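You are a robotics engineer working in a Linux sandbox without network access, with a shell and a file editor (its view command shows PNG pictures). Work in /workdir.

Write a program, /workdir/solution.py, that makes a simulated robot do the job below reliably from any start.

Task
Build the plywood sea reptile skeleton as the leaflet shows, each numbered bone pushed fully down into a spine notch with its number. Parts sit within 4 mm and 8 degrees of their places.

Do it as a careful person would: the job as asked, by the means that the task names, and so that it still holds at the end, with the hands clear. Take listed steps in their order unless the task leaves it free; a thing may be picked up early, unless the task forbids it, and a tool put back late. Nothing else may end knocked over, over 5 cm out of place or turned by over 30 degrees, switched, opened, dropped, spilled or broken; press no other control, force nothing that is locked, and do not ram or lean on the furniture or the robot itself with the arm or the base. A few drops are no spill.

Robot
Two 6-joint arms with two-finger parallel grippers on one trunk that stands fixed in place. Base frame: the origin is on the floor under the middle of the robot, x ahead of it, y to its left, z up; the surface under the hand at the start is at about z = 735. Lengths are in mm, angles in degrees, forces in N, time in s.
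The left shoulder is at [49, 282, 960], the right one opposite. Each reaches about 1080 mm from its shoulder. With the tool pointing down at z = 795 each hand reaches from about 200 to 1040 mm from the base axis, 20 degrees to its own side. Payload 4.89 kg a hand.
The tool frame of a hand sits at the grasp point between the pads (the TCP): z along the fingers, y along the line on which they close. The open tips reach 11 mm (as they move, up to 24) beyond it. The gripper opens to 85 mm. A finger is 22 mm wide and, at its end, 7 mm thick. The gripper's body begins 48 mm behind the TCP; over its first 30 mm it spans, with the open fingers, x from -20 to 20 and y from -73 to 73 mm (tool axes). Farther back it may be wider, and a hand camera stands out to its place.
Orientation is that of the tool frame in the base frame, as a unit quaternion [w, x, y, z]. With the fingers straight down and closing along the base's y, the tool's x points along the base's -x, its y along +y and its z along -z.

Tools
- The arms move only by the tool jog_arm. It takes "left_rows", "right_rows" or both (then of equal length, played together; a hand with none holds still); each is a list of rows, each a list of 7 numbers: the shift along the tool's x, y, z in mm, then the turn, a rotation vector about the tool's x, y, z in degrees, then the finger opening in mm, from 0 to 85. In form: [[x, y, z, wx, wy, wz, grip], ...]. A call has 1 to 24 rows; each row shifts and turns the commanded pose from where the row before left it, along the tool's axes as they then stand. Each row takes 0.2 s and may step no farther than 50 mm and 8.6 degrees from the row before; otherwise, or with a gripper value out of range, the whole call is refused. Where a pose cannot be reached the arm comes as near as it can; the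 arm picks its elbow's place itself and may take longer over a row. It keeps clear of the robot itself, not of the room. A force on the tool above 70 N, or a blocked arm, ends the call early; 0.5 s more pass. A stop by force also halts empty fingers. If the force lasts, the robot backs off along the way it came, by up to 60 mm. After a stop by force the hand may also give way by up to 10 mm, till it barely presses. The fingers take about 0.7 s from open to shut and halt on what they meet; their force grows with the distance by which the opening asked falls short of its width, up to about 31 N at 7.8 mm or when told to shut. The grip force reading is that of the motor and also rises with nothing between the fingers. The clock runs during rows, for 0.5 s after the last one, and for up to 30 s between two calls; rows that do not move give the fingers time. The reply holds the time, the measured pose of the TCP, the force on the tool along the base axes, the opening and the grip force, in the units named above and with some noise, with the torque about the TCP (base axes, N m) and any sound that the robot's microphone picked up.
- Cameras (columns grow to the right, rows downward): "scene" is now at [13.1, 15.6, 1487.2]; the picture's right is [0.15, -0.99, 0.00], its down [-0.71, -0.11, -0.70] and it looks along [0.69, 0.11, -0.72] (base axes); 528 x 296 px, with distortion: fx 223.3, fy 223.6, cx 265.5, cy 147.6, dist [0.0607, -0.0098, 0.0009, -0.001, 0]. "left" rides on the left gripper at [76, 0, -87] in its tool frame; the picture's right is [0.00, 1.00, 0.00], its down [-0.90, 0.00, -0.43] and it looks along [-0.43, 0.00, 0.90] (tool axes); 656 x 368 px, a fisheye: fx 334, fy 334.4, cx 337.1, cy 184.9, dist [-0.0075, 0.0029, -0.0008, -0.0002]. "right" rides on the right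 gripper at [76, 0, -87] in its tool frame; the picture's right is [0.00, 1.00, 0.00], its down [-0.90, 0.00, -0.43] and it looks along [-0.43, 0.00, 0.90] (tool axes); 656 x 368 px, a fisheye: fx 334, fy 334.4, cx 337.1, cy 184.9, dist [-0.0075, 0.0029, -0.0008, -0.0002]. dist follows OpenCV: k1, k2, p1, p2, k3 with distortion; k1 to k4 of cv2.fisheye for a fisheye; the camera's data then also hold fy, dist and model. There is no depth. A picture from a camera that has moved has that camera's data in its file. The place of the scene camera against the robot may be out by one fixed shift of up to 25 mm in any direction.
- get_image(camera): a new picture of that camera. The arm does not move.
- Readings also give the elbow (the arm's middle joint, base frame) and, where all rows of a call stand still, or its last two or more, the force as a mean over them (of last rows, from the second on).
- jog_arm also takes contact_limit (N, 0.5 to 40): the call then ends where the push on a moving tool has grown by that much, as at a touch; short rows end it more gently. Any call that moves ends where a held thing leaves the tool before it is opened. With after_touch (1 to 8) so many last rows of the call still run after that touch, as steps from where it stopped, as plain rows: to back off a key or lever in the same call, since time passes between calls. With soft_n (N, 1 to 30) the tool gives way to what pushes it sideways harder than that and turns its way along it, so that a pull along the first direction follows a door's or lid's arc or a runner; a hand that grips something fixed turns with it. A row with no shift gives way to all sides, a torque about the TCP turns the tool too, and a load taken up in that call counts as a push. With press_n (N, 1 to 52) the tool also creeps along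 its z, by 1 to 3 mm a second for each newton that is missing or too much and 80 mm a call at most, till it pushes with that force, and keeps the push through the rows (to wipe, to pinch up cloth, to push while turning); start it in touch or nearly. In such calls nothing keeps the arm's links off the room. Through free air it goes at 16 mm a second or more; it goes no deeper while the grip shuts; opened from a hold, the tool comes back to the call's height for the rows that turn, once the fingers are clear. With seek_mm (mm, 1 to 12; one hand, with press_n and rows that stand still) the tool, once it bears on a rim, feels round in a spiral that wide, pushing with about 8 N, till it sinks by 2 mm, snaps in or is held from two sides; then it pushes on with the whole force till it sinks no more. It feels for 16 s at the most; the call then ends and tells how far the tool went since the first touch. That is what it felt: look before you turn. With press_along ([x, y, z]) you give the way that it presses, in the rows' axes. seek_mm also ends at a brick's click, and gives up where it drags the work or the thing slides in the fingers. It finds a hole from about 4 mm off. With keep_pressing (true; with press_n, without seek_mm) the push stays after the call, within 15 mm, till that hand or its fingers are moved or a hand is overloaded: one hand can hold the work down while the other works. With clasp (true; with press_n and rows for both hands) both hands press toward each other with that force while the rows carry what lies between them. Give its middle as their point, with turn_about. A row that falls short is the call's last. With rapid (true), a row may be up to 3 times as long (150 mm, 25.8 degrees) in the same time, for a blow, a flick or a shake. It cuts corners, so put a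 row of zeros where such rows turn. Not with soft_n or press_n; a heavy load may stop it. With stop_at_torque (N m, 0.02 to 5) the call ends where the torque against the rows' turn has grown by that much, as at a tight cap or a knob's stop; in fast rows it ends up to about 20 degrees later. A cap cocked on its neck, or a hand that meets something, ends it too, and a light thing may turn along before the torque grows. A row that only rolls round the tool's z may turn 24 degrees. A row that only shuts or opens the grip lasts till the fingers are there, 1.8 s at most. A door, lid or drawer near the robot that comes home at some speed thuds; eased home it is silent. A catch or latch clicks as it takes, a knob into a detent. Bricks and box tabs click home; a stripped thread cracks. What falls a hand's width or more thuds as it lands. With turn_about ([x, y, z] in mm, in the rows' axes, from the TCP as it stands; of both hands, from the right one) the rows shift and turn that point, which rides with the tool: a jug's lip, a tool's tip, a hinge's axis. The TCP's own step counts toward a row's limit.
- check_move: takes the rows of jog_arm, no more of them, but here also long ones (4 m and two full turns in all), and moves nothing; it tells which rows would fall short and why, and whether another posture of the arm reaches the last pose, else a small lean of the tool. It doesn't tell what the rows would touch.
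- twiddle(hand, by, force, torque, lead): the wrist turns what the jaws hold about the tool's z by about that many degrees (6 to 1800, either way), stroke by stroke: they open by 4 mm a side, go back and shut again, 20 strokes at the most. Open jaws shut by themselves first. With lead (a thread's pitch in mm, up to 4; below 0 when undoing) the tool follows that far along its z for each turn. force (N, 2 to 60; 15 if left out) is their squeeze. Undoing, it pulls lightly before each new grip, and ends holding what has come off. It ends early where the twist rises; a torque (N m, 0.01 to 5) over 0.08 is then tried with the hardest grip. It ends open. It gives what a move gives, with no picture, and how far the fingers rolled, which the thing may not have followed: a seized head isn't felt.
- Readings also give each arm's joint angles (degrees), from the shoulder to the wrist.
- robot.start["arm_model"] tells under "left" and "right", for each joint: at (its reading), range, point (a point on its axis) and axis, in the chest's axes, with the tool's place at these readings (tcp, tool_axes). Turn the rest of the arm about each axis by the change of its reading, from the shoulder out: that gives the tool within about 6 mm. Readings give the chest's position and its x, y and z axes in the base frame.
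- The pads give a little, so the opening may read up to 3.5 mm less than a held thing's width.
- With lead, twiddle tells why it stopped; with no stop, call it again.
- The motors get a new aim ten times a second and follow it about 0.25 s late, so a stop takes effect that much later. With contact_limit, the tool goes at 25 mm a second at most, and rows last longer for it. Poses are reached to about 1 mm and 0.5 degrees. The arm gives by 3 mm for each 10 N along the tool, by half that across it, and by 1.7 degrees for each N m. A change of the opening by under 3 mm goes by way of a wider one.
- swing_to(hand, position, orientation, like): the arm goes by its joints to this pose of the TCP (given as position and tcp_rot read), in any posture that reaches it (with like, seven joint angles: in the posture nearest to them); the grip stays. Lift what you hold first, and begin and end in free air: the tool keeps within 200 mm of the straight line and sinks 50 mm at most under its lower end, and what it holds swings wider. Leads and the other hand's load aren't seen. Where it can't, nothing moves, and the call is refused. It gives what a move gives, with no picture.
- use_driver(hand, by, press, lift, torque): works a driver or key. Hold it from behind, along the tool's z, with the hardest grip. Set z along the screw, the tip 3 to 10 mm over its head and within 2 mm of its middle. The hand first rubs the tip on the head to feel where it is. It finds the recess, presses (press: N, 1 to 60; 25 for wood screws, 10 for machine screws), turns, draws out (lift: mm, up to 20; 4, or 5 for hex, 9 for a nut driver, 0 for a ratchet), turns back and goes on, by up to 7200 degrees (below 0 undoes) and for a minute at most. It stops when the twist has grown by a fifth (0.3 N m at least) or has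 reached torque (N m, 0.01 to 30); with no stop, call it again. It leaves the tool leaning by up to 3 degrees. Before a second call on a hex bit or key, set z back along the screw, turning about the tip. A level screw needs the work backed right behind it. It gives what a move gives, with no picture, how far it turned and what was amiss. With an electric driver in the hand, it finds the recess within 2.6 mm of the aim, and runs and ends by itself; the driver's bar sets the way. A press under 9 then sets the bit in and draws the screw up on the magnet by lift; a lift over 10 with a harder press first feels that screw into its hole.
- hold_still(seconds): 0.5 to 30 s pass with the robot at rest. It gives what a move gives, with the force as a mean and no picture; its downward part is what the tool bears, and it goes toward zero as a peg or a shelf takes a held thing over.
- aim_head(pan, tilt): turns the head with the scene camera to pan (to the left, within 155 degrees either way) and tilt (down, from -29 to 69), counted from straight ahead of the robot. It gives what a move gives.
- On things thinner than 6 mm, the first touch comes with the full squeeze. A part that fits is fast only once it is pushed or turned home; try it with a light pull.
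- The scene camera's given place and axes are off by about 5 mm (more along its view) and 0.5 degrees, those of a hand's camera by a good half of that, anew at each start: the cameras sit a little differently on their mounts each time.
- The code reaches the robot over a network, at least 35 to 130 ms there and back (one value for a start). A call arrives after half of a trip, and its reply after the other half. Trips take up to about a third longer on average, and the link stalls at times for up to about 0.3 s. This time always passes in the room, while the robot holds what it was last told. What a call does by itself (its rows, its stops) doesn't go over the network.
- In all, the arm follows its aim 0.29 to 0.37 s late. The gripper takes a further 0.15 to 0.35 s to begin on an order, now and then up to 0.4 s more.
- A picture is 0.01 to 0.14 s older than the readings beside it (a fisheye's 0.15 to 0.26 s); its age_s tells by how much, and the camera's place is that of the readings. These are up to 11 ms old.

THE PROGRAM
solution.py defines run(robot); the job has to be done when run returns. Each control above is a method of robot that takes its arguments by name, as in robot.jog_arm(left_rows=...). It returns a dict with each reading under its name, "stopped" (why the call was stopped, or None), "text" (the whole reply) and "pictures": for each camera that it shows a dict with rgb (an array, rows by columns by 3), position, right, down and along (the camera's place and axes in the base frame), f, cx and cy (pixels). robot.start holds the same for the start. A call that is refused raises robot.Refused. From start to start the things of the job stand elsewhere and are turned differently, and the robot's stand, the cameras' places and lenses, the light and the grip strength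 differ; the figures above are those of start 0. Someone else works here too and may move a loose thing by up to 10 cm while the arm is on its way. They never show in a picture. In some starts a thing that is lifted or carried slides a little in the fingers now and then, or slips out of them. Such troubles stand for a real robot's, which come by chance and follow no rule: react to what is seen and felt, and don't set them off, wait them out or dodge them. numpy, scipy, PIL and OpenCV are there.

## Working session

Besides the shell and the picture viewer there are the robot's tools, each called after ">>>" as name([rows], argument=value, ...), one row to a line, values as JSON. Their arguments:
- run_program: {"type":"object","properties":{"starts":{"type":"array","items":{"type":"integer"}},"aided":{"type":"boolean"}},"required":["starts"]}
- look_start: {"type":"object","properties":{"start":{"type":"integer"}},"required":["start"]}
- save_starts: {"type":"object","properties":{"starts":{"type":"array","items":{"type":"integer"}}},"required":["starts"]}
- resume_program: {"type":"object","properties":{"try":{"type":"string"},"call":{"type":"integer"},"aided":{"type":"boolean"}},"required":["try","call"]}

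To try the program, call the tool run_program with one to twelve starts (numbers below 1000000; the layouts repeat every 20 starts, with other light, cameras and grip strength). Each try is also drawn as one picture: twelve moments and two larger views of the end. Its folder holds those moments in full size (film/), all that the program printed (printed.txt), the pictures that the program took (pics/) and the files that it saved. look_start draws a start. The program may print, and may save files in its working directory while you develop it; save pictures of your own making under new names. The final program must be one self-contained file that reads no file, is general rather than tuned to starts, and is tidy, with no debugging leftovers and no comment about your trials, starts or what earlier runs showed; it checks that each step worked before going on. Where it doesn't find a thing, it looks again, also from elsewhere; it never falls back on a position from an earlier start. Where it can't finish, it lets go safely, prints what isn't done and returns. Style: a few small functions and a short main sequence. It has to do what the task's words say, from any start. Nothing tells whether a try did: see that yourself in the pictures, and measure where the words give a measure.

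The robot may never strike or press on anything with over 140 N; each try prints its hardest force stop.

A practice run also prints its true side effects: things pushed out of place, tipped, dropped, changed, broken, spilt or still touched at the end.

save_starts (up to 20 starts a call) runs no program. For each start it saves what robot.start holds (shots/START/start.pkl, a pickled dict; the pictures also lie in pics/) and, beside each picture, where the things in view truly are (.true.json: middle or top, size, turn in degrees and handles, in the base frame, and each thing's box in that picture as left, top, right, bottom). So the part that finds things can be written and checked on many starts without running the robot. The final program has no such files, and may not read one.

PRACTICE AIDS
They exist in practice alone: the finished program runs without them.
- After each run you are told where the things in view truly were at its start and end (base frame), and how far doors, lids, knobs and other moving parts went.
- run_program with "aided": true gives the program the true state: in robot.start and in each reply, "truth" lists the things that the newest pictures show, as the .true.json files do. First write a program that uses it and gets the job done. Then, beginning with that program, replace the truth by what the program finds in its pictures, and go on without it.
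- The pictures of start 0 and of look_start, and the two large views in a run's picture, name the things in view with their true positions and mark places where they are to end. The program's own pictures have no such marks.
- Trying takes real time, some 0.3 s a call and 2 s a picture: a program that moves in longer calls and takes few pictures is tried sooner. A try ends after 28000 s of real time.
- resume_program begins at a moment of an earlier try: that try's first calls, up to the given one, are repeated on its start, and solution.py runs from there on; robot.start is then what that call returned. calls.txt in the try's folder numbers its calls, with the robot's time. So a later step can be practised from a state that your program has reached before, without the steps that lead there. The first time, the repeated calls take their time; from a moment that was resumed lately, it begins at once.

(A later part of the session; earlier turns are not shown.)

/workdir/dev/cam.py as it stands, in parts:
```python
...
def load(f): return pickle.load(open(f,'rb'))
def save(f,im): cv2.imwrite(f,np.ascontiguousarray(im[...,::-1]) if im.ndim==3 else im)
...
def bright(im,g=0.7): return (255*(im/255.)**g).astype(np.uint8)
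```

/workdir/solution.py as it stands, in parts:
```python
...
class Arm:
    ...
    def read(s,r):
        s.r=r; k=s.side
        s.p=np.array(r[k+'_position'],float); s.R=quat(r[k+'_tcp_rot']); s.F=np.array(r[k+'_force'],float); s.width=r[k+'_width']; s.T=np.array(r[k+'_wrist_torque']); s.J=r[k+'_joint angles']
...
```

View /workdir/v/a.png

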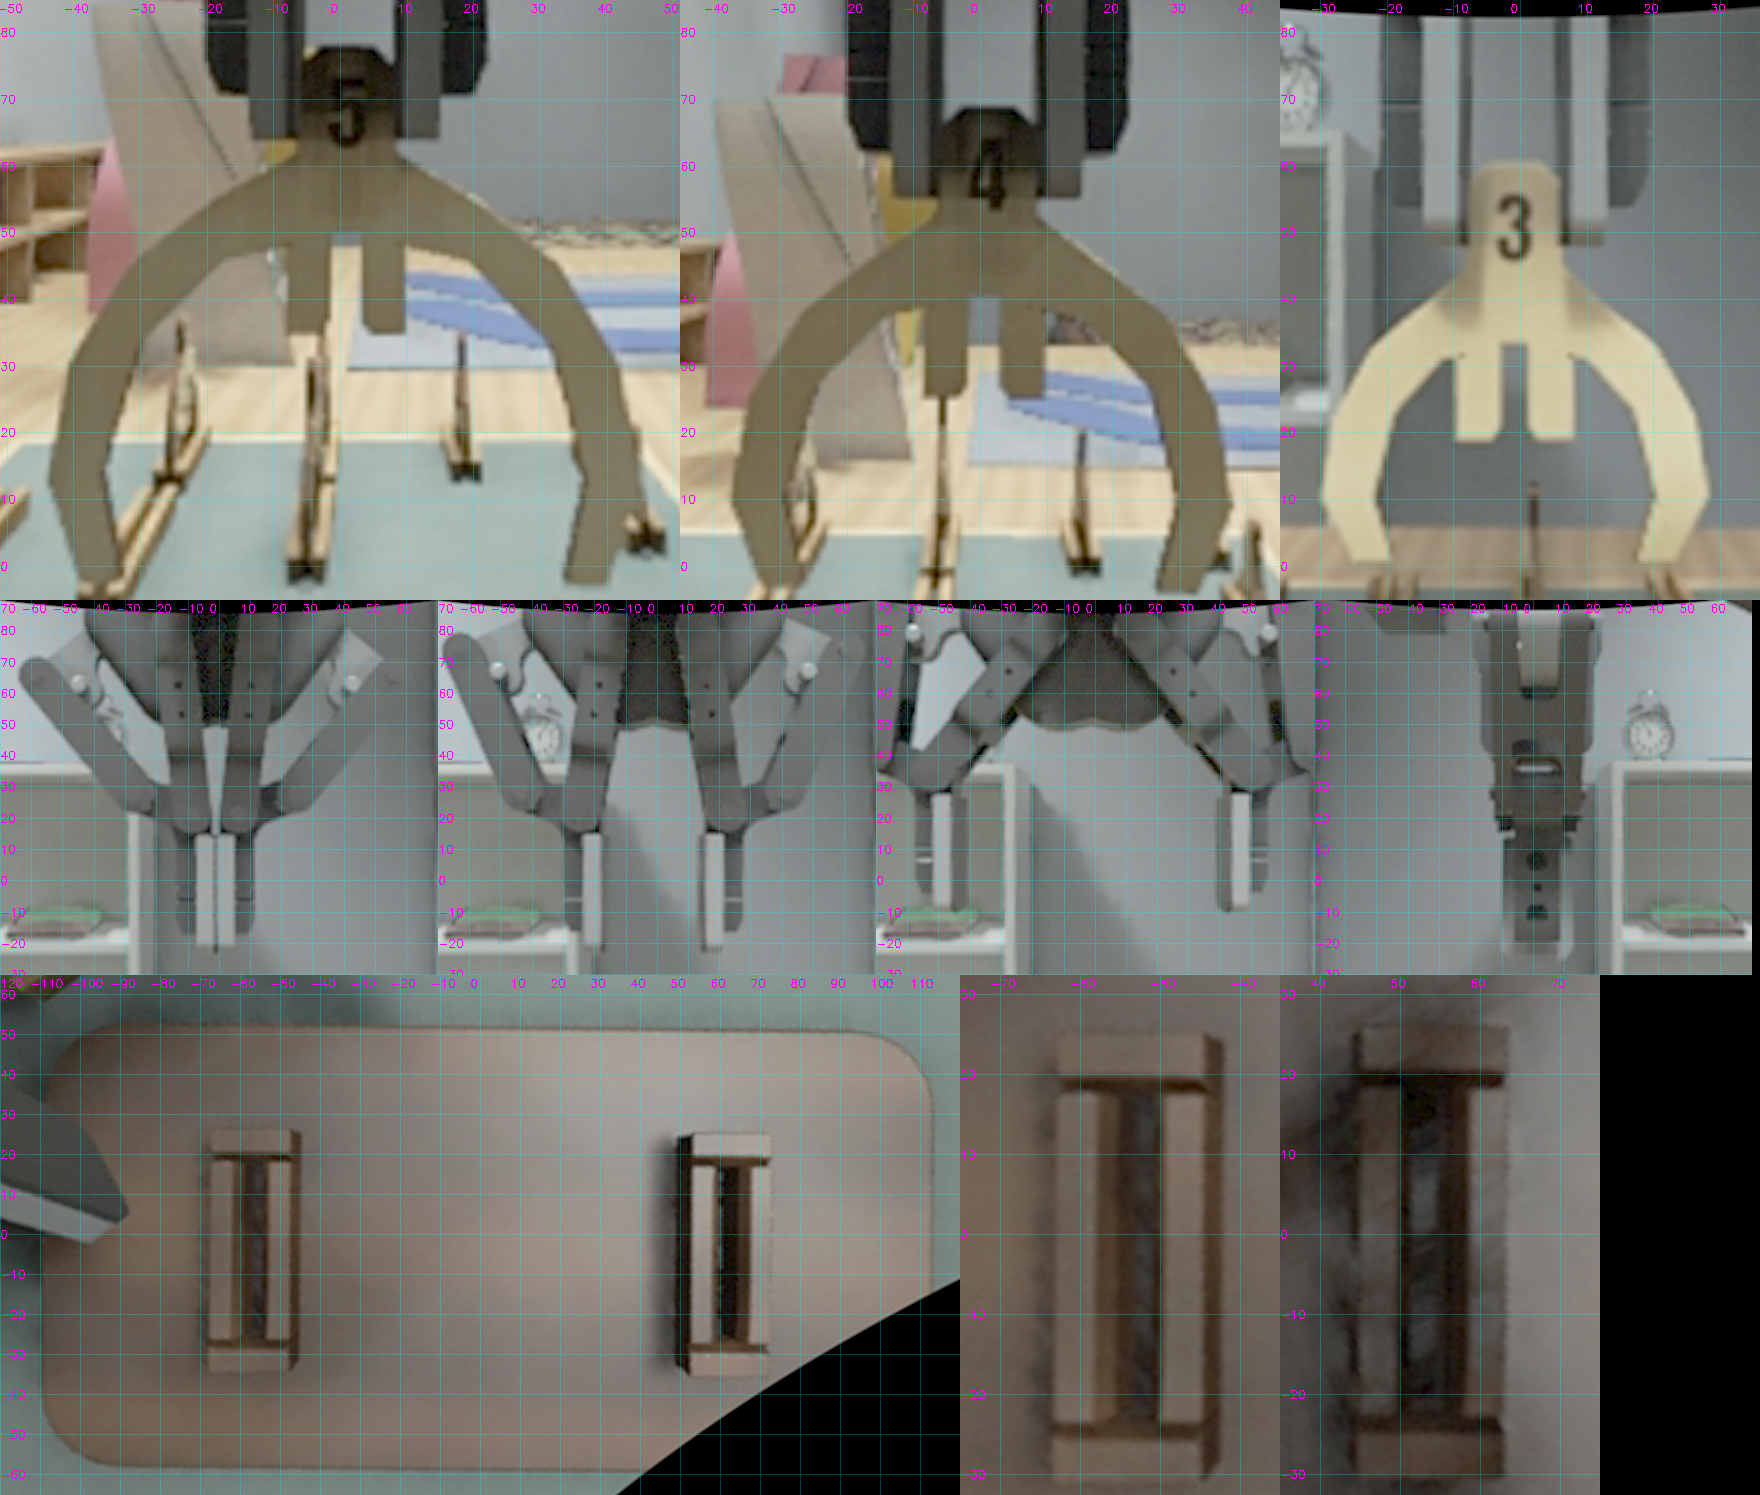

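```bash
cd /workdir
mkdir -p src; cat > src/a_geom.py <<'EOF'
import cv2
import numpy as np
from scipy.spatial.transform import Rotation

EX, EY, EZ = np.eye(3)
inv = np.linalg.inv
norm = np.linalg.norm


# ---------------------------------------------------------------- poses (4 x 4 matrices, mm and degrees)

def shift(x=0.0, y=0.0, z=0.0):
    pose = np.eye(4)
    pose[:3, 3] = x, y, z
    return pose


def turn(axis, degrees=1.0):
    pose = np.eye(4)
    pose[:3, :3] = Rotation.from_rotvec(np.multiply(axis, degrees), degrees=True).as_matrix()
    return pose


def frame(origin, x, y, z):
    pose = shift(*origin)
    pose[:3, :3] = np.column_stack([x, y, z])
    return pose


def carry(pose, points):
    return np.asarray(points, float) @ pose[:3, :3].T + pose[:3, 3]


def rotvec(pose):
    return Rotation.from_matrix(pose[:3, :3]).as_rotvec(degrees=True)


def heading(pose):
    return np.degrees(np.arctan2(pose[1, 0], pose[0, 0]))


def unit(vectors):
    return vectors / (norm(vectors, axis=-1, keepdims=True) + 1e-12)


# ---------------------------------------------------------------- shapes

class Prism:
    """An outline in the x-z plane, drawn out along y to a thickness."""

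    def __init__(self, outline, thickness, pose=np.eye(4)):
        self.outline = np.array(outline, float)
        if cv2.contourArea(self.outline.astype(np.float32), oriented=True) < 0:
            self.outline = self.outline[::-1]
        self.half, self.pose, self.back = thickness / 2, pose, inv(pose)
        low, high = self.outline.min(0), self.outline.max(0)
        self.low, self.high = np.insert(low, 1, -self.half), np.insert(high, 1, self.half)
        self.cell, self.corner, self.field = max(0.25, (high - low).max() / 900), low - 12, None

    def flat_distance(self, xz):
        if self.field is None:
            size = np.ceil((self.outline.max(0) + 12 - self.corner) / self.cell).astype(int)
            mask = np.zeros(size[::-1], np.uint8)
            cv2.fillPoly(mask, [np.round((self.outline - self.corner) / self.cell * 16).astype(np.int32)], 1, shift=4)
            spread = [cv2.distanceTransform(m, cv2.DIST_L2, 5) for m in (1 - mask, mask)]
            self.field = (spread[0] - spread[1]).T * self.cell
        at = (xz - self.corner) / self.cell
        index = np.clip(np.round(at), 0, np.array(self.field.shape) - 1).astype(int)
        return self.field[index[..., 0], index[..., 1]] + np.maximum(np.abs(at - index).max(-1) - 0.5, 0) * self.cell

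    def distance(self, points):
        local = carry(self.back, points)
        return np.maximum(self.flat_distance(local[..., ::2]), np.abs(local[..., 1]) - self.half)

    def hides(self, eye, points):
        eye, ray = carry(self.back, eye), carry(self.back, points)
        ray = ray - eye + 1e-9
        a, b = (self.low + 0.1 - eye) / ray, (self.high - 0.1 - eye) / ray
        near = np.maximum(np.minimum(a, b).max(1), 0)
        far = np.minimum(np.maximum(a, b).min(1), 1 - 0.8 / norm(ray, axis=1))
        hit = np.flatnonzero(near < far)
        along = np.linspace(near[hit], far[hit], 12)[..., None]
        hidden = np.zeros(len(points), bool)
        hidden[hit] = (self.flat_distance((eye + along * ray[hit])[..., ::2]) < -0.3).any(0)
        return hidden

    def edges(self, gap):
        """Rows of point, tangent and the normals of the two faces that meet there."""
        rows = []
        ring = np.insert(self.outline, 1, 0, axis=1)
        for before, a, b in zip(np.roll(ring, 1, 0), ring, np.roll(ring, -1, 0)):
            along, earlier = unit(b - a), unit(a - before)
            for side in (-EY, EY):
                rows += [(p + side * self.half, along, side, np.cross(EY, along)) for p in dots(a, b, gap)]
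            if self.half > 3 and along @ earlier < 0.75:
                rows += [(p, EY, np.cross(EY, earlier), np.cross(EY, along))
                         for p in dots(a - EY * self.half, a + EY * self.half, gap)]
        return moved_edges(self.pose, np.array(rows))


def dots(a, b, gap):
    count = max(1, round(norm(b - a) / gap))
    return a + np.outer((np.arange(count) + 0.5) / count, b - a)


def moved_edges(pose, edges):
    edges = edges @ pose[:3, :3].T
    edges[:, 0] += pose[:3, 3]
    return edges


def box(x, y, z):
    return Prism([(x[0], z[0]), (x[1], z[0]), (x[1], z[1]), (x[0], z[1])], abs(y[1] - y[0]), shift(y=np.mean(y)))


def slab(outline, z):
    return Prism(outline, z[1] - z[0], frame((0, 0, np.mean(z)), EX, -EZ, EY))


def mirrored(half):
    return list(half) + [(-x, z) for x, z in half[::-1]]


class Shape:
    """Prisms, and lines printed on them as (closed ring of points, normal)."""

    def __init__(self, prisms, prints=(), gap=1.5):
        self.prisms, self.gap, self.prints, self.cache = prisms, gap, prints, None
        corners = np.vstack([carry(p.pose, np.insert(p.outline, 1, y, axis=1))
                             for p in prisms for y in (-p.half, p.half)])
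        self.corners, self.middle = corners, (corners.min(0) + corners.max(0)) / 2
        self.radius = norm(corners - self.middle, axis=1).max()

    @property
    def edges(self):
        if self.cache is None:
            edges = np.vstack([p.edges(self.gap) for p in self.prisms])
            probes = [edges[:, 0] + 0.7 * (edges[:, i] - 0.5 * edges[:, 5 - i]) for i in (2, 3)]
            edges = edges[(self.distance(probes[0]) > 0) & (self.distance(probes[1]) > 0)]
            lines = [(p, unit(b - a), normal, normal) for ring, normal in self.prints
                     for a, b in zip(ring, np.roll(ring, -1, 0)) for p in dots(a, b, self.gap)]
            self.cache = np.vstack([edges, np.reshape(lines, (-1, 4, 3))])
        return self.cache

    def distance(self, points):
        return np.min([p.distance(points) for p in self.prisms], axis=0)


class Body:
    def __init__(self, shape, pose):
        self.shape, self.pose = shape, pose

    @property
    def middle(self):
        return carry(self.pose, self.shape.middle)

    def distance(self, points):
        return self.shape.distance(carry(inv(self.pose), points))

    def hides(self, eye, points):
        back = inv(self.pose)
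        eye, points = carry(back, eye), carry(back, points)
        return np.any([p.hides(eye, points) for p in self.shape.prisms], axis=0)


def tip_reach(opening):
    return np.interp(opening, [0, 22, 40, 60, 85], [24, 24, 22.4, 18.8, 10.7])


def hand_shape(opening):
    """The gripper and its wrist in the tool frame."""
    h, tip = opening / 2, tip_reach(opening)
    across = frame((0, 0, 0), EY, -EX, EZ)
    prisms = [box((-20, 20), (-42, 42), (-80, -48)), box((-40, 40), (-45, 45), (-230, -80))]
    for s in (1, -1):
        prisms += [Prism([(s * y, z) for y, z in outline], width, across) for width, outline in (
            (22, [(h, tip), (h + 7, tip), (h + 7, tip - 38), (h, tip - 38)]),
            (15, [(h + 7, tip - 5), (h + 12, tip - 5), (h + 13.5, tip - 40), (h + 7, tip - 40)]),
            (30, [(h + 1, tip - 38), (h + 14, tip - 39), (h + 31, tip - 46), (66 + h / 6, -68), (66, -92), (8, -92)]),
            (39, [(h + 1, tip - 62), (h + 18, tip - 62), (28, -85), (6, -85)]))]
    return Shape(prisms, gap=5)
EOF
cat > src/c_vision.py <<'EOF'


# ---------------------------------------------------------------- pictures, and fitting shapes to their edges

def lookup(image, at):
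    flat = np.ascontiguousarray(at, np.float32).reshape(-1, 2)
    rows = np.pad(flat, ((0, -len(flat) % 1024), (0, 0))).reshape(-1, 1024, 2)
    found = cv2.remap(image, rows, None, cv2.INTER_LINEAR)
    return found.reshape(-1, *image.shape[2:])[:len(flat)].reshape(at.shape[:-1] + image.shape[2:])


class View:
    """A picture. Its camera stands at holder @ mount[0]; the mount is shared by all pictures of a camera."""

    def __init__(self, picture, holder, mount, blockers=()):
        self.data, self.holder, self.mount, self.blockers = picture, holder, mount, list(blockers)
        self.rgb = np.asarray(picture["rgb"])
        smooth = cv2.GaussianBlur(self.rgb.astype(np.float32), (0, 0), 0.7)
        light = np.sqrt(cv2.GaussianBlur(smooth.mean(2), (0, 0), 3) + 8)[..., None]
        self.slopes = [cv2.Scharr(smooth, cv2.CV_32F, dx, 1 - dx) / 32 / light for dx in (1, 0)]

    @property
    def pose(self):
        return self.holder @ self.mount[0]

    def project(self, points):
        x, y, z = np.moveaxis(carry(inv(self.pose), points), -1, 0)
        k, r = self.data["dist"], np.hypot(x, y) + 1e-9
        if self.data["model"] == "fisheye":
            a = np.arctan2(r, z)
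            scale = a * (1 + a * a * (k[0] + a * a * (k[1] + a * a * (k[2] + a * a * k[3])))) / r
        else:
            a = np.minimum(r / np.maximum(z, 1e-3), 1.8)
            scale = a * (1 + a * a * (k[0] + a * a * (k[1] + a * a * k[4]))) / r
        return np.stack([self.data["f"] * x * scale + self.data["cx"], self.data["fy"] * y * scale + self.data["cy"]], -1)

    def shows(self, points, scene=()):
        at = self.project(points)
        seen = ((at > 4) & (at < np.array(self.rgb.shape[1::-1]) - 5)).all(-1)
        seen &= norm(at - (self.data["cx"], self.data["cy"]), axis=-1) < 0.5 * self.rgb.shape[1]
        for body in self.blockers + list(scene):
            if seen.any():
                seen[seen] = ~body.hides(self.pose[:3, 3], points[seen])
        return seen

    def visible_edges(self, body, scene=()):
        edges = moved_edges(body.pose, body.shape.edges)
        sight = unit(self.pose[:3, 3] - edges[:, 0])
        facing = np.einsum("nij,nj->ni", edges[:, 1:], sight)
        edges = edges[(facing[:, 1:].max(1) > 0.05) & (np.abs(facing[:, 0]) < 0.95)]
        return edges[self.shows(edges[:, 0], [body] + [b for b in scene if b is not body])]

    def across(self, edges):
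        """Where the edge points appear, and the picture's direction across them."""
        at = self.project(edges[..., 0, :])
        along = unit(self.project(edges[..., 0, :] + edges[..., 1, :]) - at)
        return at, along[..., ::-1] * (1, -1)

    def strength(self, at, normal):
        """How much of an edge with this normal lies at these pixels, from 0 to 1."""
        gx, gy = (lookup(slope, at) for slope in self.slopes)
        nx, ny = normal[..., :1], normal[..., 1:]
        power = ((gx * nx + gy * ny) ** 2).sum(-1)
        return np.sqrt(power) * (power / ((gx * gx + gy * gy).sum(-1) + 1e-9)) ** 2

    def nearest_edges(self, edges, reach):
        """For each model edge point: how many pixels off the likeliest edge of the picture lies, and its weight."""
        at, normal = self.across(edges)
        steps = np.arange(-2 * reach - 1, 2 * reach + 1.1, 0.5)
        line = self.strength(at[:, None] + steps[:, None] * normal[:, None], normal[:, None])
        left, mid, right = line[:, :-2], line[:, 1:-1], line[:, 2:]
        offset = steps[1:-1] + 0.25 * (right - left) / np.maximum(2 * mid - left - right, 1e-6)
        weight = ((mid > left) & (mid >= right)) * mid ** 2 / (mid ** 2 + EDGE ** 2) * np.exp(-0.5 * (offset / reach) ** 2)
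        best = np.arange(len(at)), weight.argmax(1)
        return np.where(weight[best] > 0, offset[best], 0), weight[best], normal


EDGE = 0.4


def twist(delta, about):
    return shift(*(about + delta[:3])) @ turn(delta[3:]) @ shift(*-about)


def sensitivity(view, points, normal):
    """Pixels across the edge for each mm that a point moves."""
    at = view.project(points)
    return np.column_stack([((view.project(points + 0.1 * e) - at) * normal).sum(1) * 10 for e in np.eye(3)])


def motion_rows(pull, points, pose, about):
    pull, arm = pull @ pose[:3, :3], carry(inv(pose), points) - about
    return np.hstack([pull, np.radians(np.cross(arm, pull))])


def fit(views, bodies, leeway, scene=(), reaches=(6, 4, 2.5, 1.5, 1, 1), mount_leeway=0.0):
    """Moves the bodies (and the views' camera mount) till their edges lie on those of the pictures.

    leeway is how far a body may be off along and about its own axes. Returns the share of edges that match."""
    spread = np.concatenate([np.tile(leeway, len(bodies)), np.broadcast_to(mount_leeway, 6)])
    prior, total = 1 / np.maximum(spread, 1e-4) ** 2, np.zeros(len(spread))
    pairs = [(view, k, view.visible_edges(body, list(scene) + bodies)) for view in views for k, body in enumerate(bodies)]
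    pairs = [(view, k, moved_edges(inv(bodies[k].pose), edges)) for view, k, edges in pairs if len(edges) > 8]
    weights = [np.zeros(1)]
    for reach in np.repeat(reaches, 2) if pairs else ():
        normal_matrix, right_side, weights = np.diag(prior), -prior * total, []
        for view, k, local in pairs:
            edges = moved_edges(bodies[k].pose, local)
            offset, weight, normal = view.nearest_edges(edges, reach)
            pull = sensitivity(view, edges[:, 0], normal)
            rows = np.hstack([motion_rows(pull, edges[:, 0], bodies[k].pose, bodies[k].shape.middle),
                              -motion_rows(pull, edges[:, 0], view.pose, np.zeros(3))])
            index = np.r_[6 * k:6 * k + 6, len(spread) - 6:len(spread)]
            trust = weight / (reach * reach + 2 * offset ** 2)
            normal_matrix[np.ix_(index, index)] += rows.T @ (rows * trust[:, None])
            right_side[index] += rows.T @ (offset * trust)
            weights.append(weight)
        step = np.linalg.solve(normal_matrix, right_side)
        total += step
        for body, delta in zip(bodies, step.reshape(-1, 6)):
            body.pose = body.pose @ twist(delta, body.shape.middle)
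        if np.any(mount_leeway):
            views[0].mount[0] = views[0].mount[0] @ twist(step[-6:], np.zeros(3))
    return np.concatenate(weights).mean()
EOF
cat > dev/vis.py <<'EOF'
import sys,pickle; sys.path.insert(0,'/workdir/dev')
from cam import save,bright,grid,load
exec(open('/workdir/src/a_geom.py').read()); exec(open('/workdir/src/c_vision.py').read())
np.set_printoptions(suppress=True,precision=2,linewidth=170)
c_,s_=np.cos(np.radians(25.5)),np.sin(np.radians(25.5))
NOM=frame((76.3,0,-86.6),EY,(-c_,0,-s_),(-s_,0,c_))
def ortho(M):
    M=M.copy(); u,_,v=np.linalg.svd(M[:3,:3]); M[:3,:3]=u@v; return M
def campose(P): return ortho(frame(P['position'],P['right'],P['down'],P['along']))
def mkview(P,mount,src='cam'):
    tool=campose(P)@inv(NOM)
    if src=='tcp': tool=frame(P['tcp'],*P['tR'].T)
    if src=='mix': tool=frame(P['tcp'],*tool[:3,:3].T)
    return View(P,tool,mount,[Body(hand_shape(P['width']),tool)])
def overlay(v,bodies,scene=(),k=2,flip=True,crop=True,g=0.6):
    im=cv2.resize(bright(v.rgb,g),None,fx=k,fy=k,interpolation=cv2.INTER_CUBIC); A=[]
    for b in bodies:
        e=v.visible_edges(b,list(scene)+list(bodies))
        if len(e)==0: continue
        o,w,n=v.nearest_edges(e,1.0); at=(v.project(e[:,0])+0.5)*k-0.5; A.append(at)
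        for p,ww in zip(at,w): cv2.circle(im,tuple(int(x) for x in np.round(p)),0 if k<3 else 1,(0,255,0) if ww>0.3 else (255,0,0),-1)
    if crop and A:
        A=np.vstack(A); l=np.maximum(A.min(0)-15*k,0).astype(int); h=(A.max(0)+15*k).astype(int); im=im[l[1]:h[1],l[0]:h[0]]
    return im[::-1,::-1] if flip else im
def sheet(ims,out='/workdir/v/a.png',W=1600):
    rows=[];cur=[];w=0
    for im in ims:
        im=im[:,:W]
        if w+im.shape[1]>W and cur: rows.append(cur);cur=[];w=0
        cur.append(im);w+=im.shape[1]
    rows.append(cur); out_=[]
    for r in rows:
        H=max(i.shape[0] for i in r); x=np.hstack([np.pad(i,((0,H-i.shape[0]),(0,0),(0,0))) for i in r]); out_.append(np.pad(x,((0,0),(0,W-x.shape[1]),(0,0))))
    save(out,np.vstack(out_))
EOF
cat > dev/m0.py <<'EOF'
def tab(h): return [(5,h),(7,h-2)]
def slot(b,t): return [(3.7,b),(2.2,b+1.5),(2.2,t)]
HALF=dict(
 flipper=tab(68)+[(7,52),(20,47.5),(35,38.5),(60,31),(78,17),(86,0),(74,0),(60,2.5),(44,12.5),(30,27),(12,30),(9,25)]+slot(25,40),
 tail=tab(40)+[(7,24),(14,11),(14,0)]+slot(0,12),
 neck=tab(43)+[(7,27),(12,19),(22,13),(23,6),(16,0)]+slot(0,15),
 stand=[(2.2,94),(2.2,101.5),(3.7,103),(11,103),(11,45),(20,23),(20,2),(18,0)],
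 rib6=tab(89)+[(7,73),(22,66.5),(37,55),(47.5,38),(51,17.5),(47,0),(41,0),(43.5,17.5),(37,42),(22,56.5),(9,58),(9,46)]+slot(46,61),
 rib5=tab(80)+[(7,64),(17,59),(32,48.5),(40.5,34),(44,15),(40,0),(34,0),(36.5,15),(31.5,37),(19,48.5),(9,50),(9,37)]+slot(37,52),
 rib4=tab(71)+[(7,55),(13,51.5),(27,42),(34,29),(37,12.5),(33,0),(27,0),(29.5,12.5),(25.5,31),(15,40),(9,41),(9,28)]+slot(28,43),
 rib3=tab(62)+[(7,46),(10,43),(21.5,34),(27.5,23),(30,10),(26,0),(20,0),(22,10),(19.5,23.5),(11,31.5),(9,32),(9,19)]+slot(19,34))
NX=[166,142,118,90,66,44,22,0,-22,-44,-66,-90,-118,-144]; NB=[56,46,36,27,24,25,26,27,26,25,24,22,20,19]
NT=[(67,64),(57,54),(46.5,44),(37,35.5),(33.5,33),(33.7,34),(34.7,35),(36,36),(35,35),(34,34),(33,33),(31.5,31.3),(29.5,29.3),(28,27.5)]
def spine_outline():
    o=[(208,66),(208,87),(206,89),(194,89),(192,87),(192,74)]
    for x,b,(t1,t2) in zip(NX,NB,NT): o+=[(x+3.7,t1),(x+2.2,t1-2),(x+2.2,b),(x-2.2,b),(x-2.2,t2-1.2),(x-3.7,t2)]
    return o+[(-160,26),(-190,17),(-194,12),(-144,2.5),(-100,0),(86,0),(203,60)]
def plinth(th=13,r=22,ox=9,oy=28,ix=3.75,iy=22.2,sx=55):
    ring=[(sx_*(110-r)+r*np.cos(a),sy*(55-r)+r*np.sin(a)) for k,(sx_,sy) in enumerate([(1,1),(-1,1),(-1,-1),(1,-1)]) for a in np.radians(np.linspace(0,90,7)+90*k)]
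    P=[slab(ring,(0,th))]
    for x in (-sx,sx):
        for s in (1,-1):
            P+=[box(sorted((x+s*ix,x+s*ox)),(-iy,iy),(th,25)),box((x-ox,x+ox),(s*iy,s*oy),(th,25))]
    return Shape(P,gap=2)
EOF
cat > dev/t1.py <<'EOF'
from vis import *
exec(open('dev/m0.py').read())
import time
D='runs/008_start3/'
for src in ('cam','tcp','mix'):
    m=[NOM.copy()]
    V=[mkview(load(D+f'pl{i}.pkl'),m,src) for i in range(8)]+[mkview(load(D+f'sp{i}.pkl'),m,src) for i in range(7)]
    pl=Body(plinth(),shift(618,-9,744)@turn(EZ,-127)); sp=Body(Shape([Prism(spine_outline(),4)]),shift(746,-40,744)@turn(EZ,90))
    t=time.time()
    for it in range(2): s=fit(V,[pl,sp],[5,5,5,2,2,2],mount_leeway=[3,3,3,.5,.5,.5])
    d=inv(NOM)@m[0]; print(src,s,time.time()-t,d[:3,3],rotvec(d),pl.pose[:3,3],rotvec(pl.pose),sp.pose[:3,3],rotvec(sp.pose))
sheet([overlay(V[i],[pl,sp],k=2) for i in (1,5,8,10)],W=1900)
EOF
PYTHONPATH=dev python3 dev/t1.py
```

```text
Traceback (most recent call last):
  File "/workdir/dev/t1.py", line 1, in <module>
    from vis import *
  File "/workdir/dev/vis.py", line 2, in <module>
    from cam import save,bright,grid,load
  File "/workdir/dev/cam.py", line 1, in <module>
    import numpy as np, cv2, pickle
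ModuleNotFoundError: No module named 'cv2'
```

View /workdir/v/a.png

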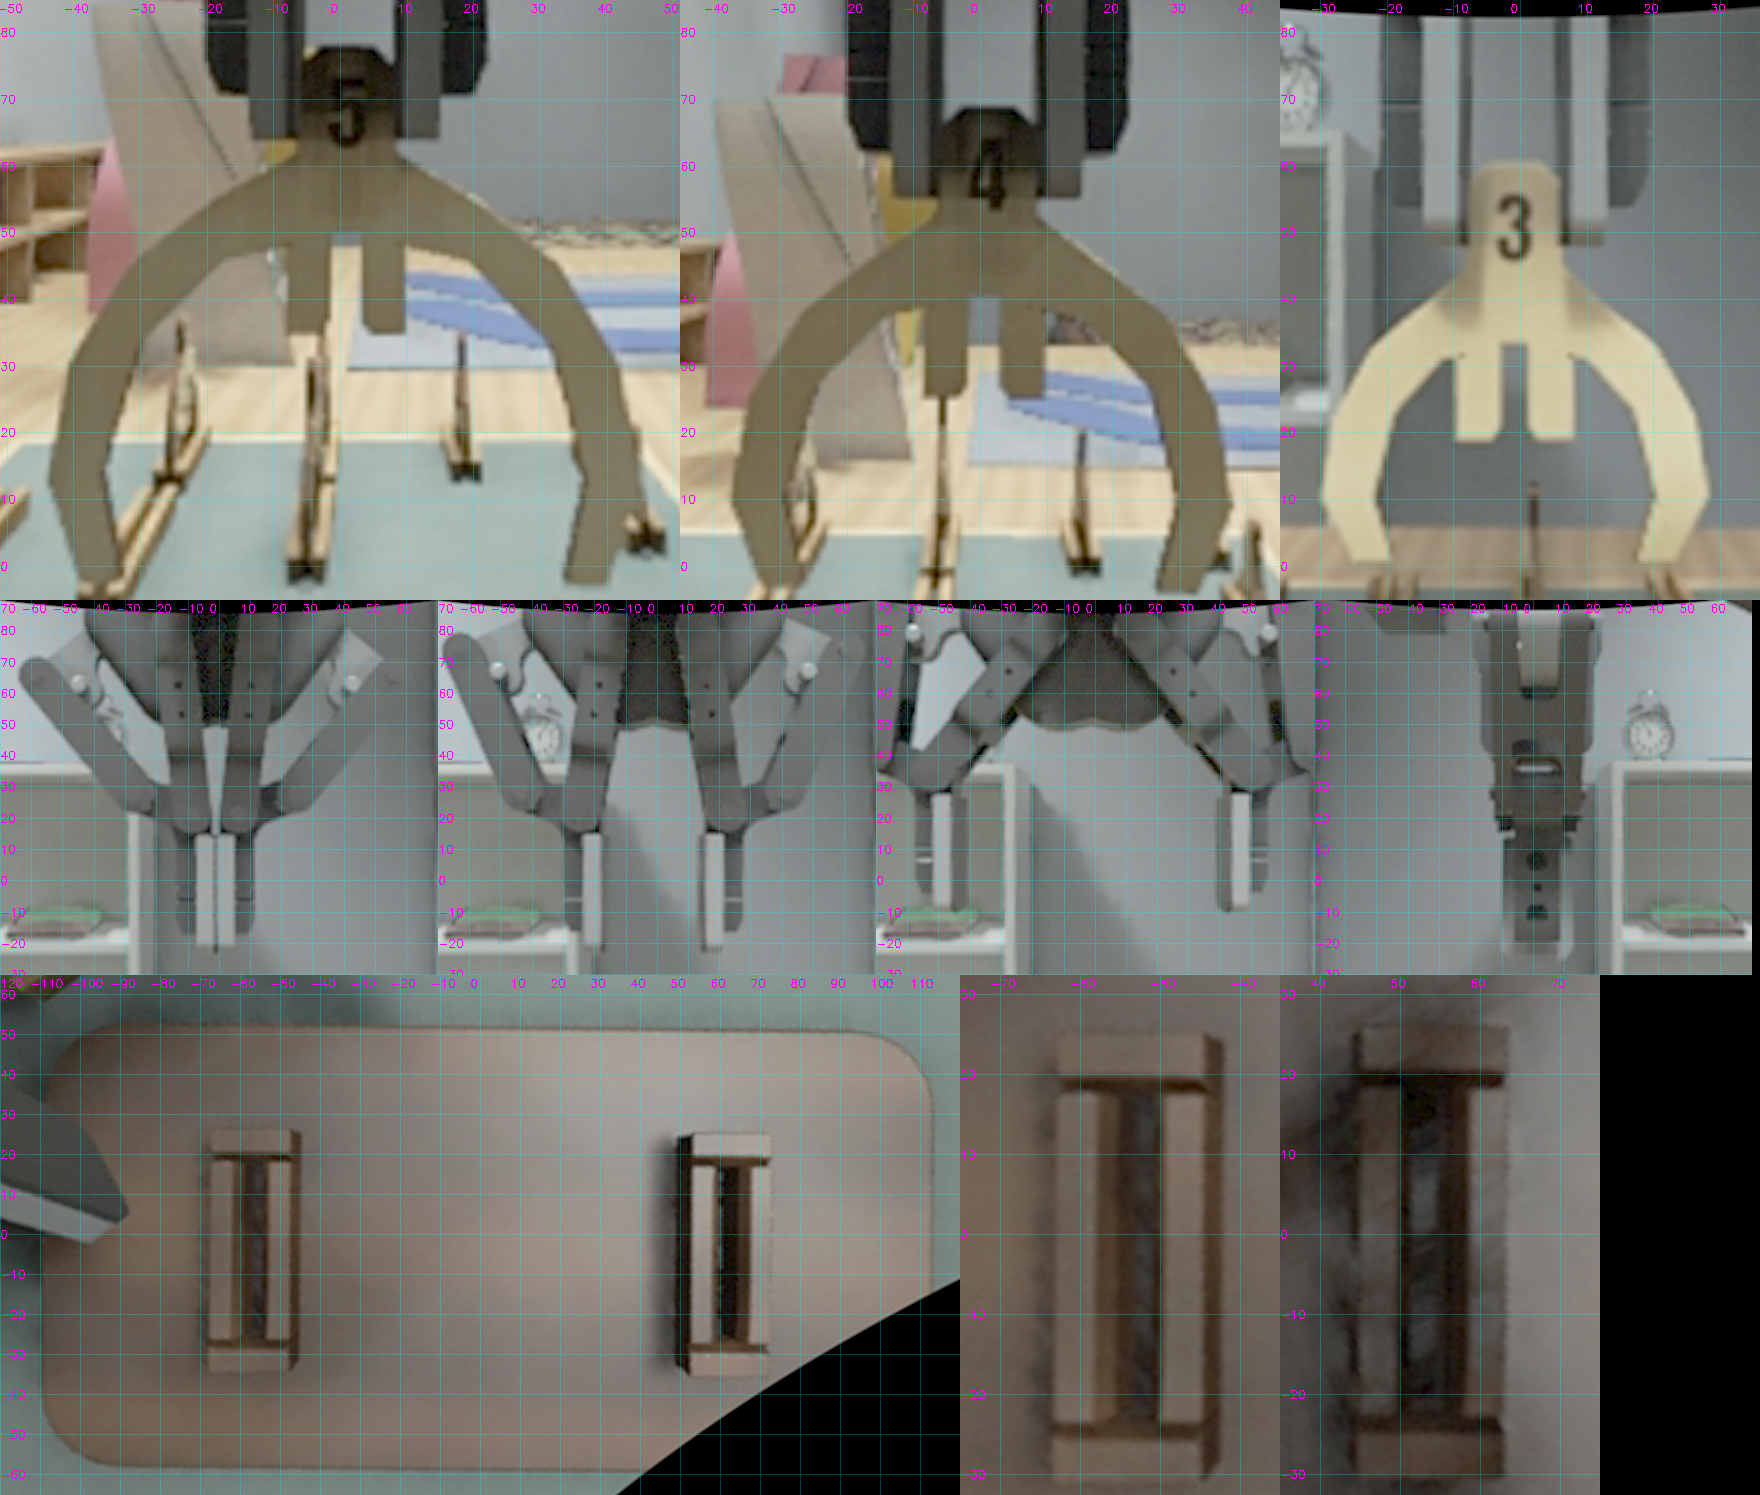

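```bash
cd /workdir; python3 dev/t1.py
```

```text
cam 0.6875903518922644 4.871662378311157 [-0.54  1.62  2.24] [-0.19  0.1  -0.4 ] [616.75  -9.16 743.63] [  -0.11    0.03 -127.16] [745.44 -39.   743.9 ] [-0.43 -0.48 90.35]
tcp 0.6840593764304203 4.68379282951355 [-0.48  1.62  2.2 ] [-0.13  0.03 -0.29] [617.67  -9.45 743.38] [  -0.17    0.03 -127.23] [746.2  -39.45 743.67] [-0.33 -0.38 90.27]
mix 0.6908136990172182 4.454032897949219 [-0.54  1.86  2.05] [-0.11  0.07 -0.33] [617.78  -9.29 743.56] [  -0.15    0.11 -127.24] [746.39 -39.34 743.75] [-0.29 -0.38 90.29]
```

```bash
cd /workdir; cat > dev/t2.py <<'EOF'
from vis import *
exec(open('dev/m0.py').read())
D='runs/008_start3/'
def refine_outline(items,pts,mirror,fixed=None,reach=(3,2,1.5,1,1),leeway=[1,1,1,1,1,1],th=4,sig=1.0,scene=()):
    """items: list of (views, body)"""
    pts=np.array(pts,float); p0=pts.copy(); n=len(pts)
    for r in reach:
        full=np.array(mirrored(pts)) if mirror else pts
        sh=Shape([Prism(full,th)],gap=0.8)
        N=np.eye(2*n)/sig**2; b=(p0-pts).ravel()/sig**2
        for views,body in items:
            body.shape=sh; fit(views,[body],leeway,reaches=(r,r),scene=scene)
            for v in views:
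                e=v.visible_edges(body,scene)
                if len(e)<5: continue
                o,w,nr=v.nearest_edges(e,r); pull=sensitivity(v,e[:,0],nr)@body.pose[:3,:3]
                loc=carry(inv(body.pose),e[:,0])[:,::2]; A=full; B=np.roll(full,-1,0)
                s=np.clip(((loc[:,None]-A)*(B-A)).sum(-1)/((B-A)**2).sum(-1),0,1); d=norm(A+s[...,None]*(B-A)-loc[:,None],axis=-1); i=d.argmin(1); s=s[np.arange(len(i)),i]
                J=np.zeros((len(i),n,2))
                nrm=unit((B-A)[i][:,::-1]*(1,-1)); g=nrm*(pull[:,::2]*nrm).sum(1,keepdims=True)
                for idx,f in ((i,1-s),((i+1)%len(full),s)):
                    m=idx>=n; j=np.where(m,2*n-1-idx,idx); gg=g*f[:,None]; gg[m,0]*=-1
                    np.add.at(J,(np.arange(len(i)),j),gg)
                J=J.reshape(len(i),-1); t=w/(r*r+2*o*o)*3*(d.min(1)<0.05)
                N+=J.T@(J*t[:,None]); b+=J.T@(o*t)
        pts=pts+np.linalg.solve(N,b).reshape(n,2)
    return pts
if __name__=='__main__':
    mL=[NOM.copy()]; mR=[NOM.copy()]
    V=[mkview(load(D+f'pl{i}.pkl'),mL,'mix') for i in range(8)]+[mkview(load(D+f'sp{i}.pkl'),mL,'mix') for i in range(7)]
    pl=Body(plinth(),shift(618,-9,744)@turn(EZ,-127)); sp=Body(Shape([Prism(spine_outline(),4)]),shift(746,-40,744)@turn(EZ,90))
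    for it in range(2): s=fit(V,[pl,sp],[5,5,5,2,2,2],mount_leeway=[3,3,3,.5,.5,.5])
    # plinth parameter scan
    base=dict(th=13,r=22,ox=9,oy=28,ix=3.75,iy=22.2,sx=55)
    for k,dl in (('th',(-2,-1,0,1,2)),('r',(-2,-1,0,1,2,3)),('ox',(-1,-.5,0,.5,1)),('oy',(-1,-.5,0,.5,1)),('ix',(-.5,0,.5)),('iy',(-1,-.5,0,.5)),('sx',(-.5,0,.5))):
        sc=[]
        for d in dl:
            b=Body(plinth(**{**base,k:base[k]+d}),pl.pose.copy()); sc.append(fit(V[:8],[b],[1,1,1,1,1,1],reaches=(1,.7)))
        print(k,base[k],dl,np.round(sc,3)); base[k]+=dl[int(np.argmax(sc))]
    pl.shape=plinth(**base)
    for it in range(2):
        o=refine_outline([(V[8:],sp)],spine_outline(),False)
        print(fit(V,[pl,sp],[5,5,5,2,2,2],mount_leeway=[3,3,3,.5,.5,.5],reaches=(2,1,1)))
    print(o[:6].round(1).tolist()); print(o[6:-6].reshape(14,12).round(1)); print(o[-6:].round(1).tolist())
    d=inv(NOM)@mL[0]; print(d[:3,3],rotvec(d),pl.pose[:3,3],rotvec(pl.pose),sp.pose[:3,3],rotvec(sp.pose))
    VR=[mkview(load(D+n+'.pkl'),mR,'mix') for n in ('sk0','sk1','sk2','g0','tail0','neck1','rib6_own','rib4_own')]
    for it in range(2): print(fit(VR,[pl,sp],[0]*6,mount_leeway=[3,3,3,.5,.5,.5]))
    d=inv(NOM)@mR[0]; print(d[:3,3],rotvec(d))
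    pickle.dump((mL,mR,pl.pose,sp.pose),open('dev/cal3.pkl','wb'))
EOF
time python3 dev/t2.py
```

```text
th 13 (-2, -1, 0, 1, 2) [0.54 0.59 0.62 0.59 0.52]
r 22 (-2, -1, 0, 1, 2, 3) [0.63 0.63 0.62 0.61 0.61 0.6 ]
ox 9 (-1, -0.5, 0, 0.5, 1) [0.55 0.6  0.63 0.6  0.56]
oy 28 (-1, -0.5, 0, 0.5, 1) [0.61 0.63 0.63 0.61 0.59]
ix 3.75 (-0.5, 0, 0.5) [0.58 0.63 0.68]
iy 22.2 (-1, -0.5, 0, 0.5) [0.65 0.66 0.68 0.67]
sx 55 (-0.5, 0, 0.5) [0.6  0.68 0.61]
0.7330330985093867
0.7334782492061617
[[207.6, 66.0], [207.5, 86.8], [206.1, 88.8], [193.7, 89.0], [191.6, 86.2], [191.6, 73.9]]Traceback (most recent call last):
  File "/workdir/dev/t2.py", line 44, in <module>
    print(o[:6].round(1).tolist()); print(o[6:-6].reshape(14,12).round(1)); print(o[-6:].round(1).tolist())
                                          ~~~~~~~~~~~~~~~^^^^^^^
ValueError: cannot reshape array of size 170 into shape (14,12)

real	0m25.515s
user	0m27.903s
sys	0m1.207s
```

```bash
cd /workdir; sed -i 's/print(o\[6:-6\].reshape(14,12).round(1)); print(o\[-6:\]/print(o[6:-7].reshape(14,12).round(1)); print(o[-7:]/; s/base=dict(th=13,r=22,ox=9,oy=28,ix=3.75,iy=22.2,sx=55)/base=dict(th=13,r=20,ox=9,oy=28,ix=4.25,iy=22.2,sx=55)/' dev/t2.py; python3 dev/t2.py; cat > dev/t3.py <<'EOF'
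from t2 import *
mL,mR,plp,spp=load('dev/cal3.pkl')
H=dict(stand=103,flipper=68,rib3=62,neck=43,tail=40,rib6=89,rib5=80,rib4=71)
ims=[]
for n in H:
    p,Rt,w=load(D+n+'_tool.pkl'); tool=frame(p,*Rt.T); left=n not in('rib4','rib5','rib6')
    V=[mkview(load(D+f'{n}{j}.pkl'),mR if left else mL,'mix') for j in (0,1)]+[mkview(load(D+f'{n}_own.pkl'),mL if left else mR,'mix')]
    for v in V[:2]: v.blockers.append(Body(hand_shape(w),tool))
    b=Body(Shape([Prism(mirrored(HALF[n]),4)]),tool@frame((0,0,10+H[n]),EY,-EX,-EZ)@np.diag([1,-1,1,1]))
    assert np.linalg.det(b.pose)>0
    s=fit(V,[b],[2,2,2,2,2,2]); o=refine_outline([(V,b)],HALF[n],True,sig=1.5); s2=fit(V,[b],[1]*6,reaches=(1,1))
    print(n,round(s,2),round(s2,2),(inv(tool)@b.pose)[:3,3],' '.join(f'({x:.1f},{z:.1f})' for x,z in o))
    ims.append(overlay(V[0],[b],k=3))
sheet(ims,W=1700)
EOF
python3 dev/t3.py
```

```text
th 13 (-2, -1, 0, 1, 2) [0.6  0.66 0.68 0.63 0.52]
r 20 (-2, -1, 0, 1, 2, 3) [0.65 0.66 0.68 0.67 0.66 0.65]
ox 9 (-1, -0.5, 0, 0.5, 1) [0.59 0.64 0.68 0.65 0.6 ]
oy 28 (-1, -0.5, 0, 0.5, 1) [0.65 0.67 0.68 0.65 0.64]
ix 4.25 (-0.5, 0, 0.5) [0.63 0.68 0.62]
iy 22.2 (-1, -0.5, 0, 0.5) [0.65 0.66 0.68 0.67]
sx 55 (-0.5, 0, 0.5) [0.6  0.68 0.61]
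0.7330330985093867
0.7334782492061617
[[207.6, 66.0], [207.5, 86.8], [206.1, 88.8], [193.7, 89.0], [191.6, 86.2], [191.6, 73.9]]
[[ 168.7   66.6  166.8   64.6  167.    55.6  162.3   56.   162.3   62.7  162.2   63.7]
 [ 145.2   56.3  142.9   54.3  142.9   45.3  138.    45.4  138.8   52.9  138.6   53.4]
 [ 121.9   46.1  118.9   44.4  118.8   34.8  113.6   34.8  115.6   42.9  114.6   42.6]
 [  94.    36.5   92.7   34.6   92.7   27.1   88.    26.5   88.1   34.1   86.4   35.2]
 [  69.7   33.2   68.8   31.1   68.6   24.7   63.9   23.6   64.2   31.8   62.7   33.4]
 [  47.6   34.3   46.7   31.3   46.4   25.3   42.    24.7   42.    33.    40.4   34.3]
 [  26.1   35.2   24.4   32.8   24.7   26.3   20.1   26.4   20.    33.8   18.4   35.2]
 [   4.2   36.     2.4   34.2    2.7   27.2   -2.2   27.4   -2.    34.3   -3.2   35.9]
 [ -18.7   35.1  -19.6   33.1  -19.2   25.6  -24.    26.6  -24.2   33.9  -25.5   34.9]
 [ -40.6   33.9  -41.3   31.4  -41.5   24.9  -46.1   25.3  -46.2   32.6  -47.5   33.7]
 [ -62.5   32.9  -63.4   30.4  -63.5   23.5  -68.2   24.5  -68.1   31.3  -69.4   32.5]
 [ -86.1   31.3  -87.4   28.9  -87.4   22.1  -91.9   22.6  -92.2   29.5  -93.6   30.4]
 [-113.8   29.  -115.4   27.  -115.5   19.  -119.9   20.5 -120.1   26.9 -121.7   28.5]
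 [-139.8   27.5 -141.3   26.  -141.7   17.6 -146.1   19.1 -146.    25.5 -147.6   27.1]]
[[-159.7, 26.6], [-190.4, 17.9], [-194.3, 12.7], [-142.7, 3.2], [-99.3, 0.7], [83.7, -0.3], [202.9, 60.4]]
[-0.38  1.81  2.21] [-0.11  0.04 -0.35] [617.73  -9.32 743.44] [  -0.24    0.04 -127.23] [746.24 -39.49 743.7 ] [-0.06 -0.31 90.42]
0.6775578124438199
0.6795279340786773
[-0.68 -1.57 -5.2 ] [ 0.2  -0.01  0.11]
stand 0.79 0.81 [ -0.6   -0.5  112.74] (2.3,93.2) (2.1,101.1) (3.8,103.2) (10.7,103.2) (11.2,44.8) (20.0,22.3) (20.0,1.6) (18.5,0.2)
flipper 0.79 0.83 [ 0.61 -0.66 78.82] (3.9,68.2) (6.9,65.6) (7.3,52.1) (20.0,47.1) (36.0,38.1) (60.2,31.0) (78.0,16.4) (86.5,0.0) (74.3,0.2) (61.9,2.3) (44.0,12.4) (29.9,26.9) (12.0,30.0) (9.0,25.0) (3.6,24.9) (2.1,27.0) (2.2,40.1)
rib3 0.73 0.81 [ 0.25  0.4  73.  ] (3.8,62.3) (6.7,59.8) (7.3,46.1) (10.5,43.2) (21.7,33.5) (27.7,23.0) (30.0,9.8) (25.0,0.3) (19.0,-0.3) (22.0,10.2) (18.6,23.0) (11.6,31.1) (9.0,32.6) (9.0,18.8) (3.7,18.8) (2.2,20.9) (2.2,34.0)
neck 0.78 0.79 [ 0.54  0.51 52.91] (4.2,43.2) (7.0,40.5) (7.1,27.6) (11.9,19.1) (22.0,12.9) (22.9,5.7) (16.1,-0.1) (4.0,-0.1) (2.2,1.8) (2.1,15.0)
tail 0.75 0.81 [ 0.06  1.46 49.62] (3.9,40.1) (6.8,37.3) (7.2,24.3) (14.1,12.1) (14.1,-0.2) (3.6,-0.2) (2.2,2.0) (2.1,12.1)
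rib6 0.71 0.82 [ -1.6   -0.35 100.66] (3.9,89.1) (6.7,86.3) (7.2,73.4) (22.3,66.1) (36.9,54.8) (47.2,38.3) (50.8,19.2) (45.9,0.5) (40.1,0.5) (43.1,18.7) (36.6,41.6) (21.1,56.9) (8.8,58.5) (9.1,46.4) (3.6,46.6) (2.1,48.6) (2.4,61.5)
rib5 0.64 0.81 [ 0.66 -0.4  90.9 ] (4.1,80.2) (6.7,77.3) (7.2,64.5) (18.7,58.2) (32.0,47.9) (40.6,33.6) (44.0,16.2) (39.0,0.4) (33.1,0.6) (36.1,15.9) (30.5,36.0) (18.2,48.3) (8.8,50.6) (9.0,37.5) (3.6,37.5) (2.2,39.6) (2.3,52.5)
rib4 0.62 0.81 [-1.05 -0.97 82.43] (3.9,71.3) (6.6,68.3) (7.2,55.5) (13.5,51.2) (26.5,41.4) (34.1,28.6) (36.8,13.4) (32.0,0.8) (26.0,0.5) (29.1,13.3) (24.5,30.2) (14.6,40.2) (8.9,41.7) (9.0,28.3) (3.7,28.6) (2.3,30.4) (2.2,43.6)
```

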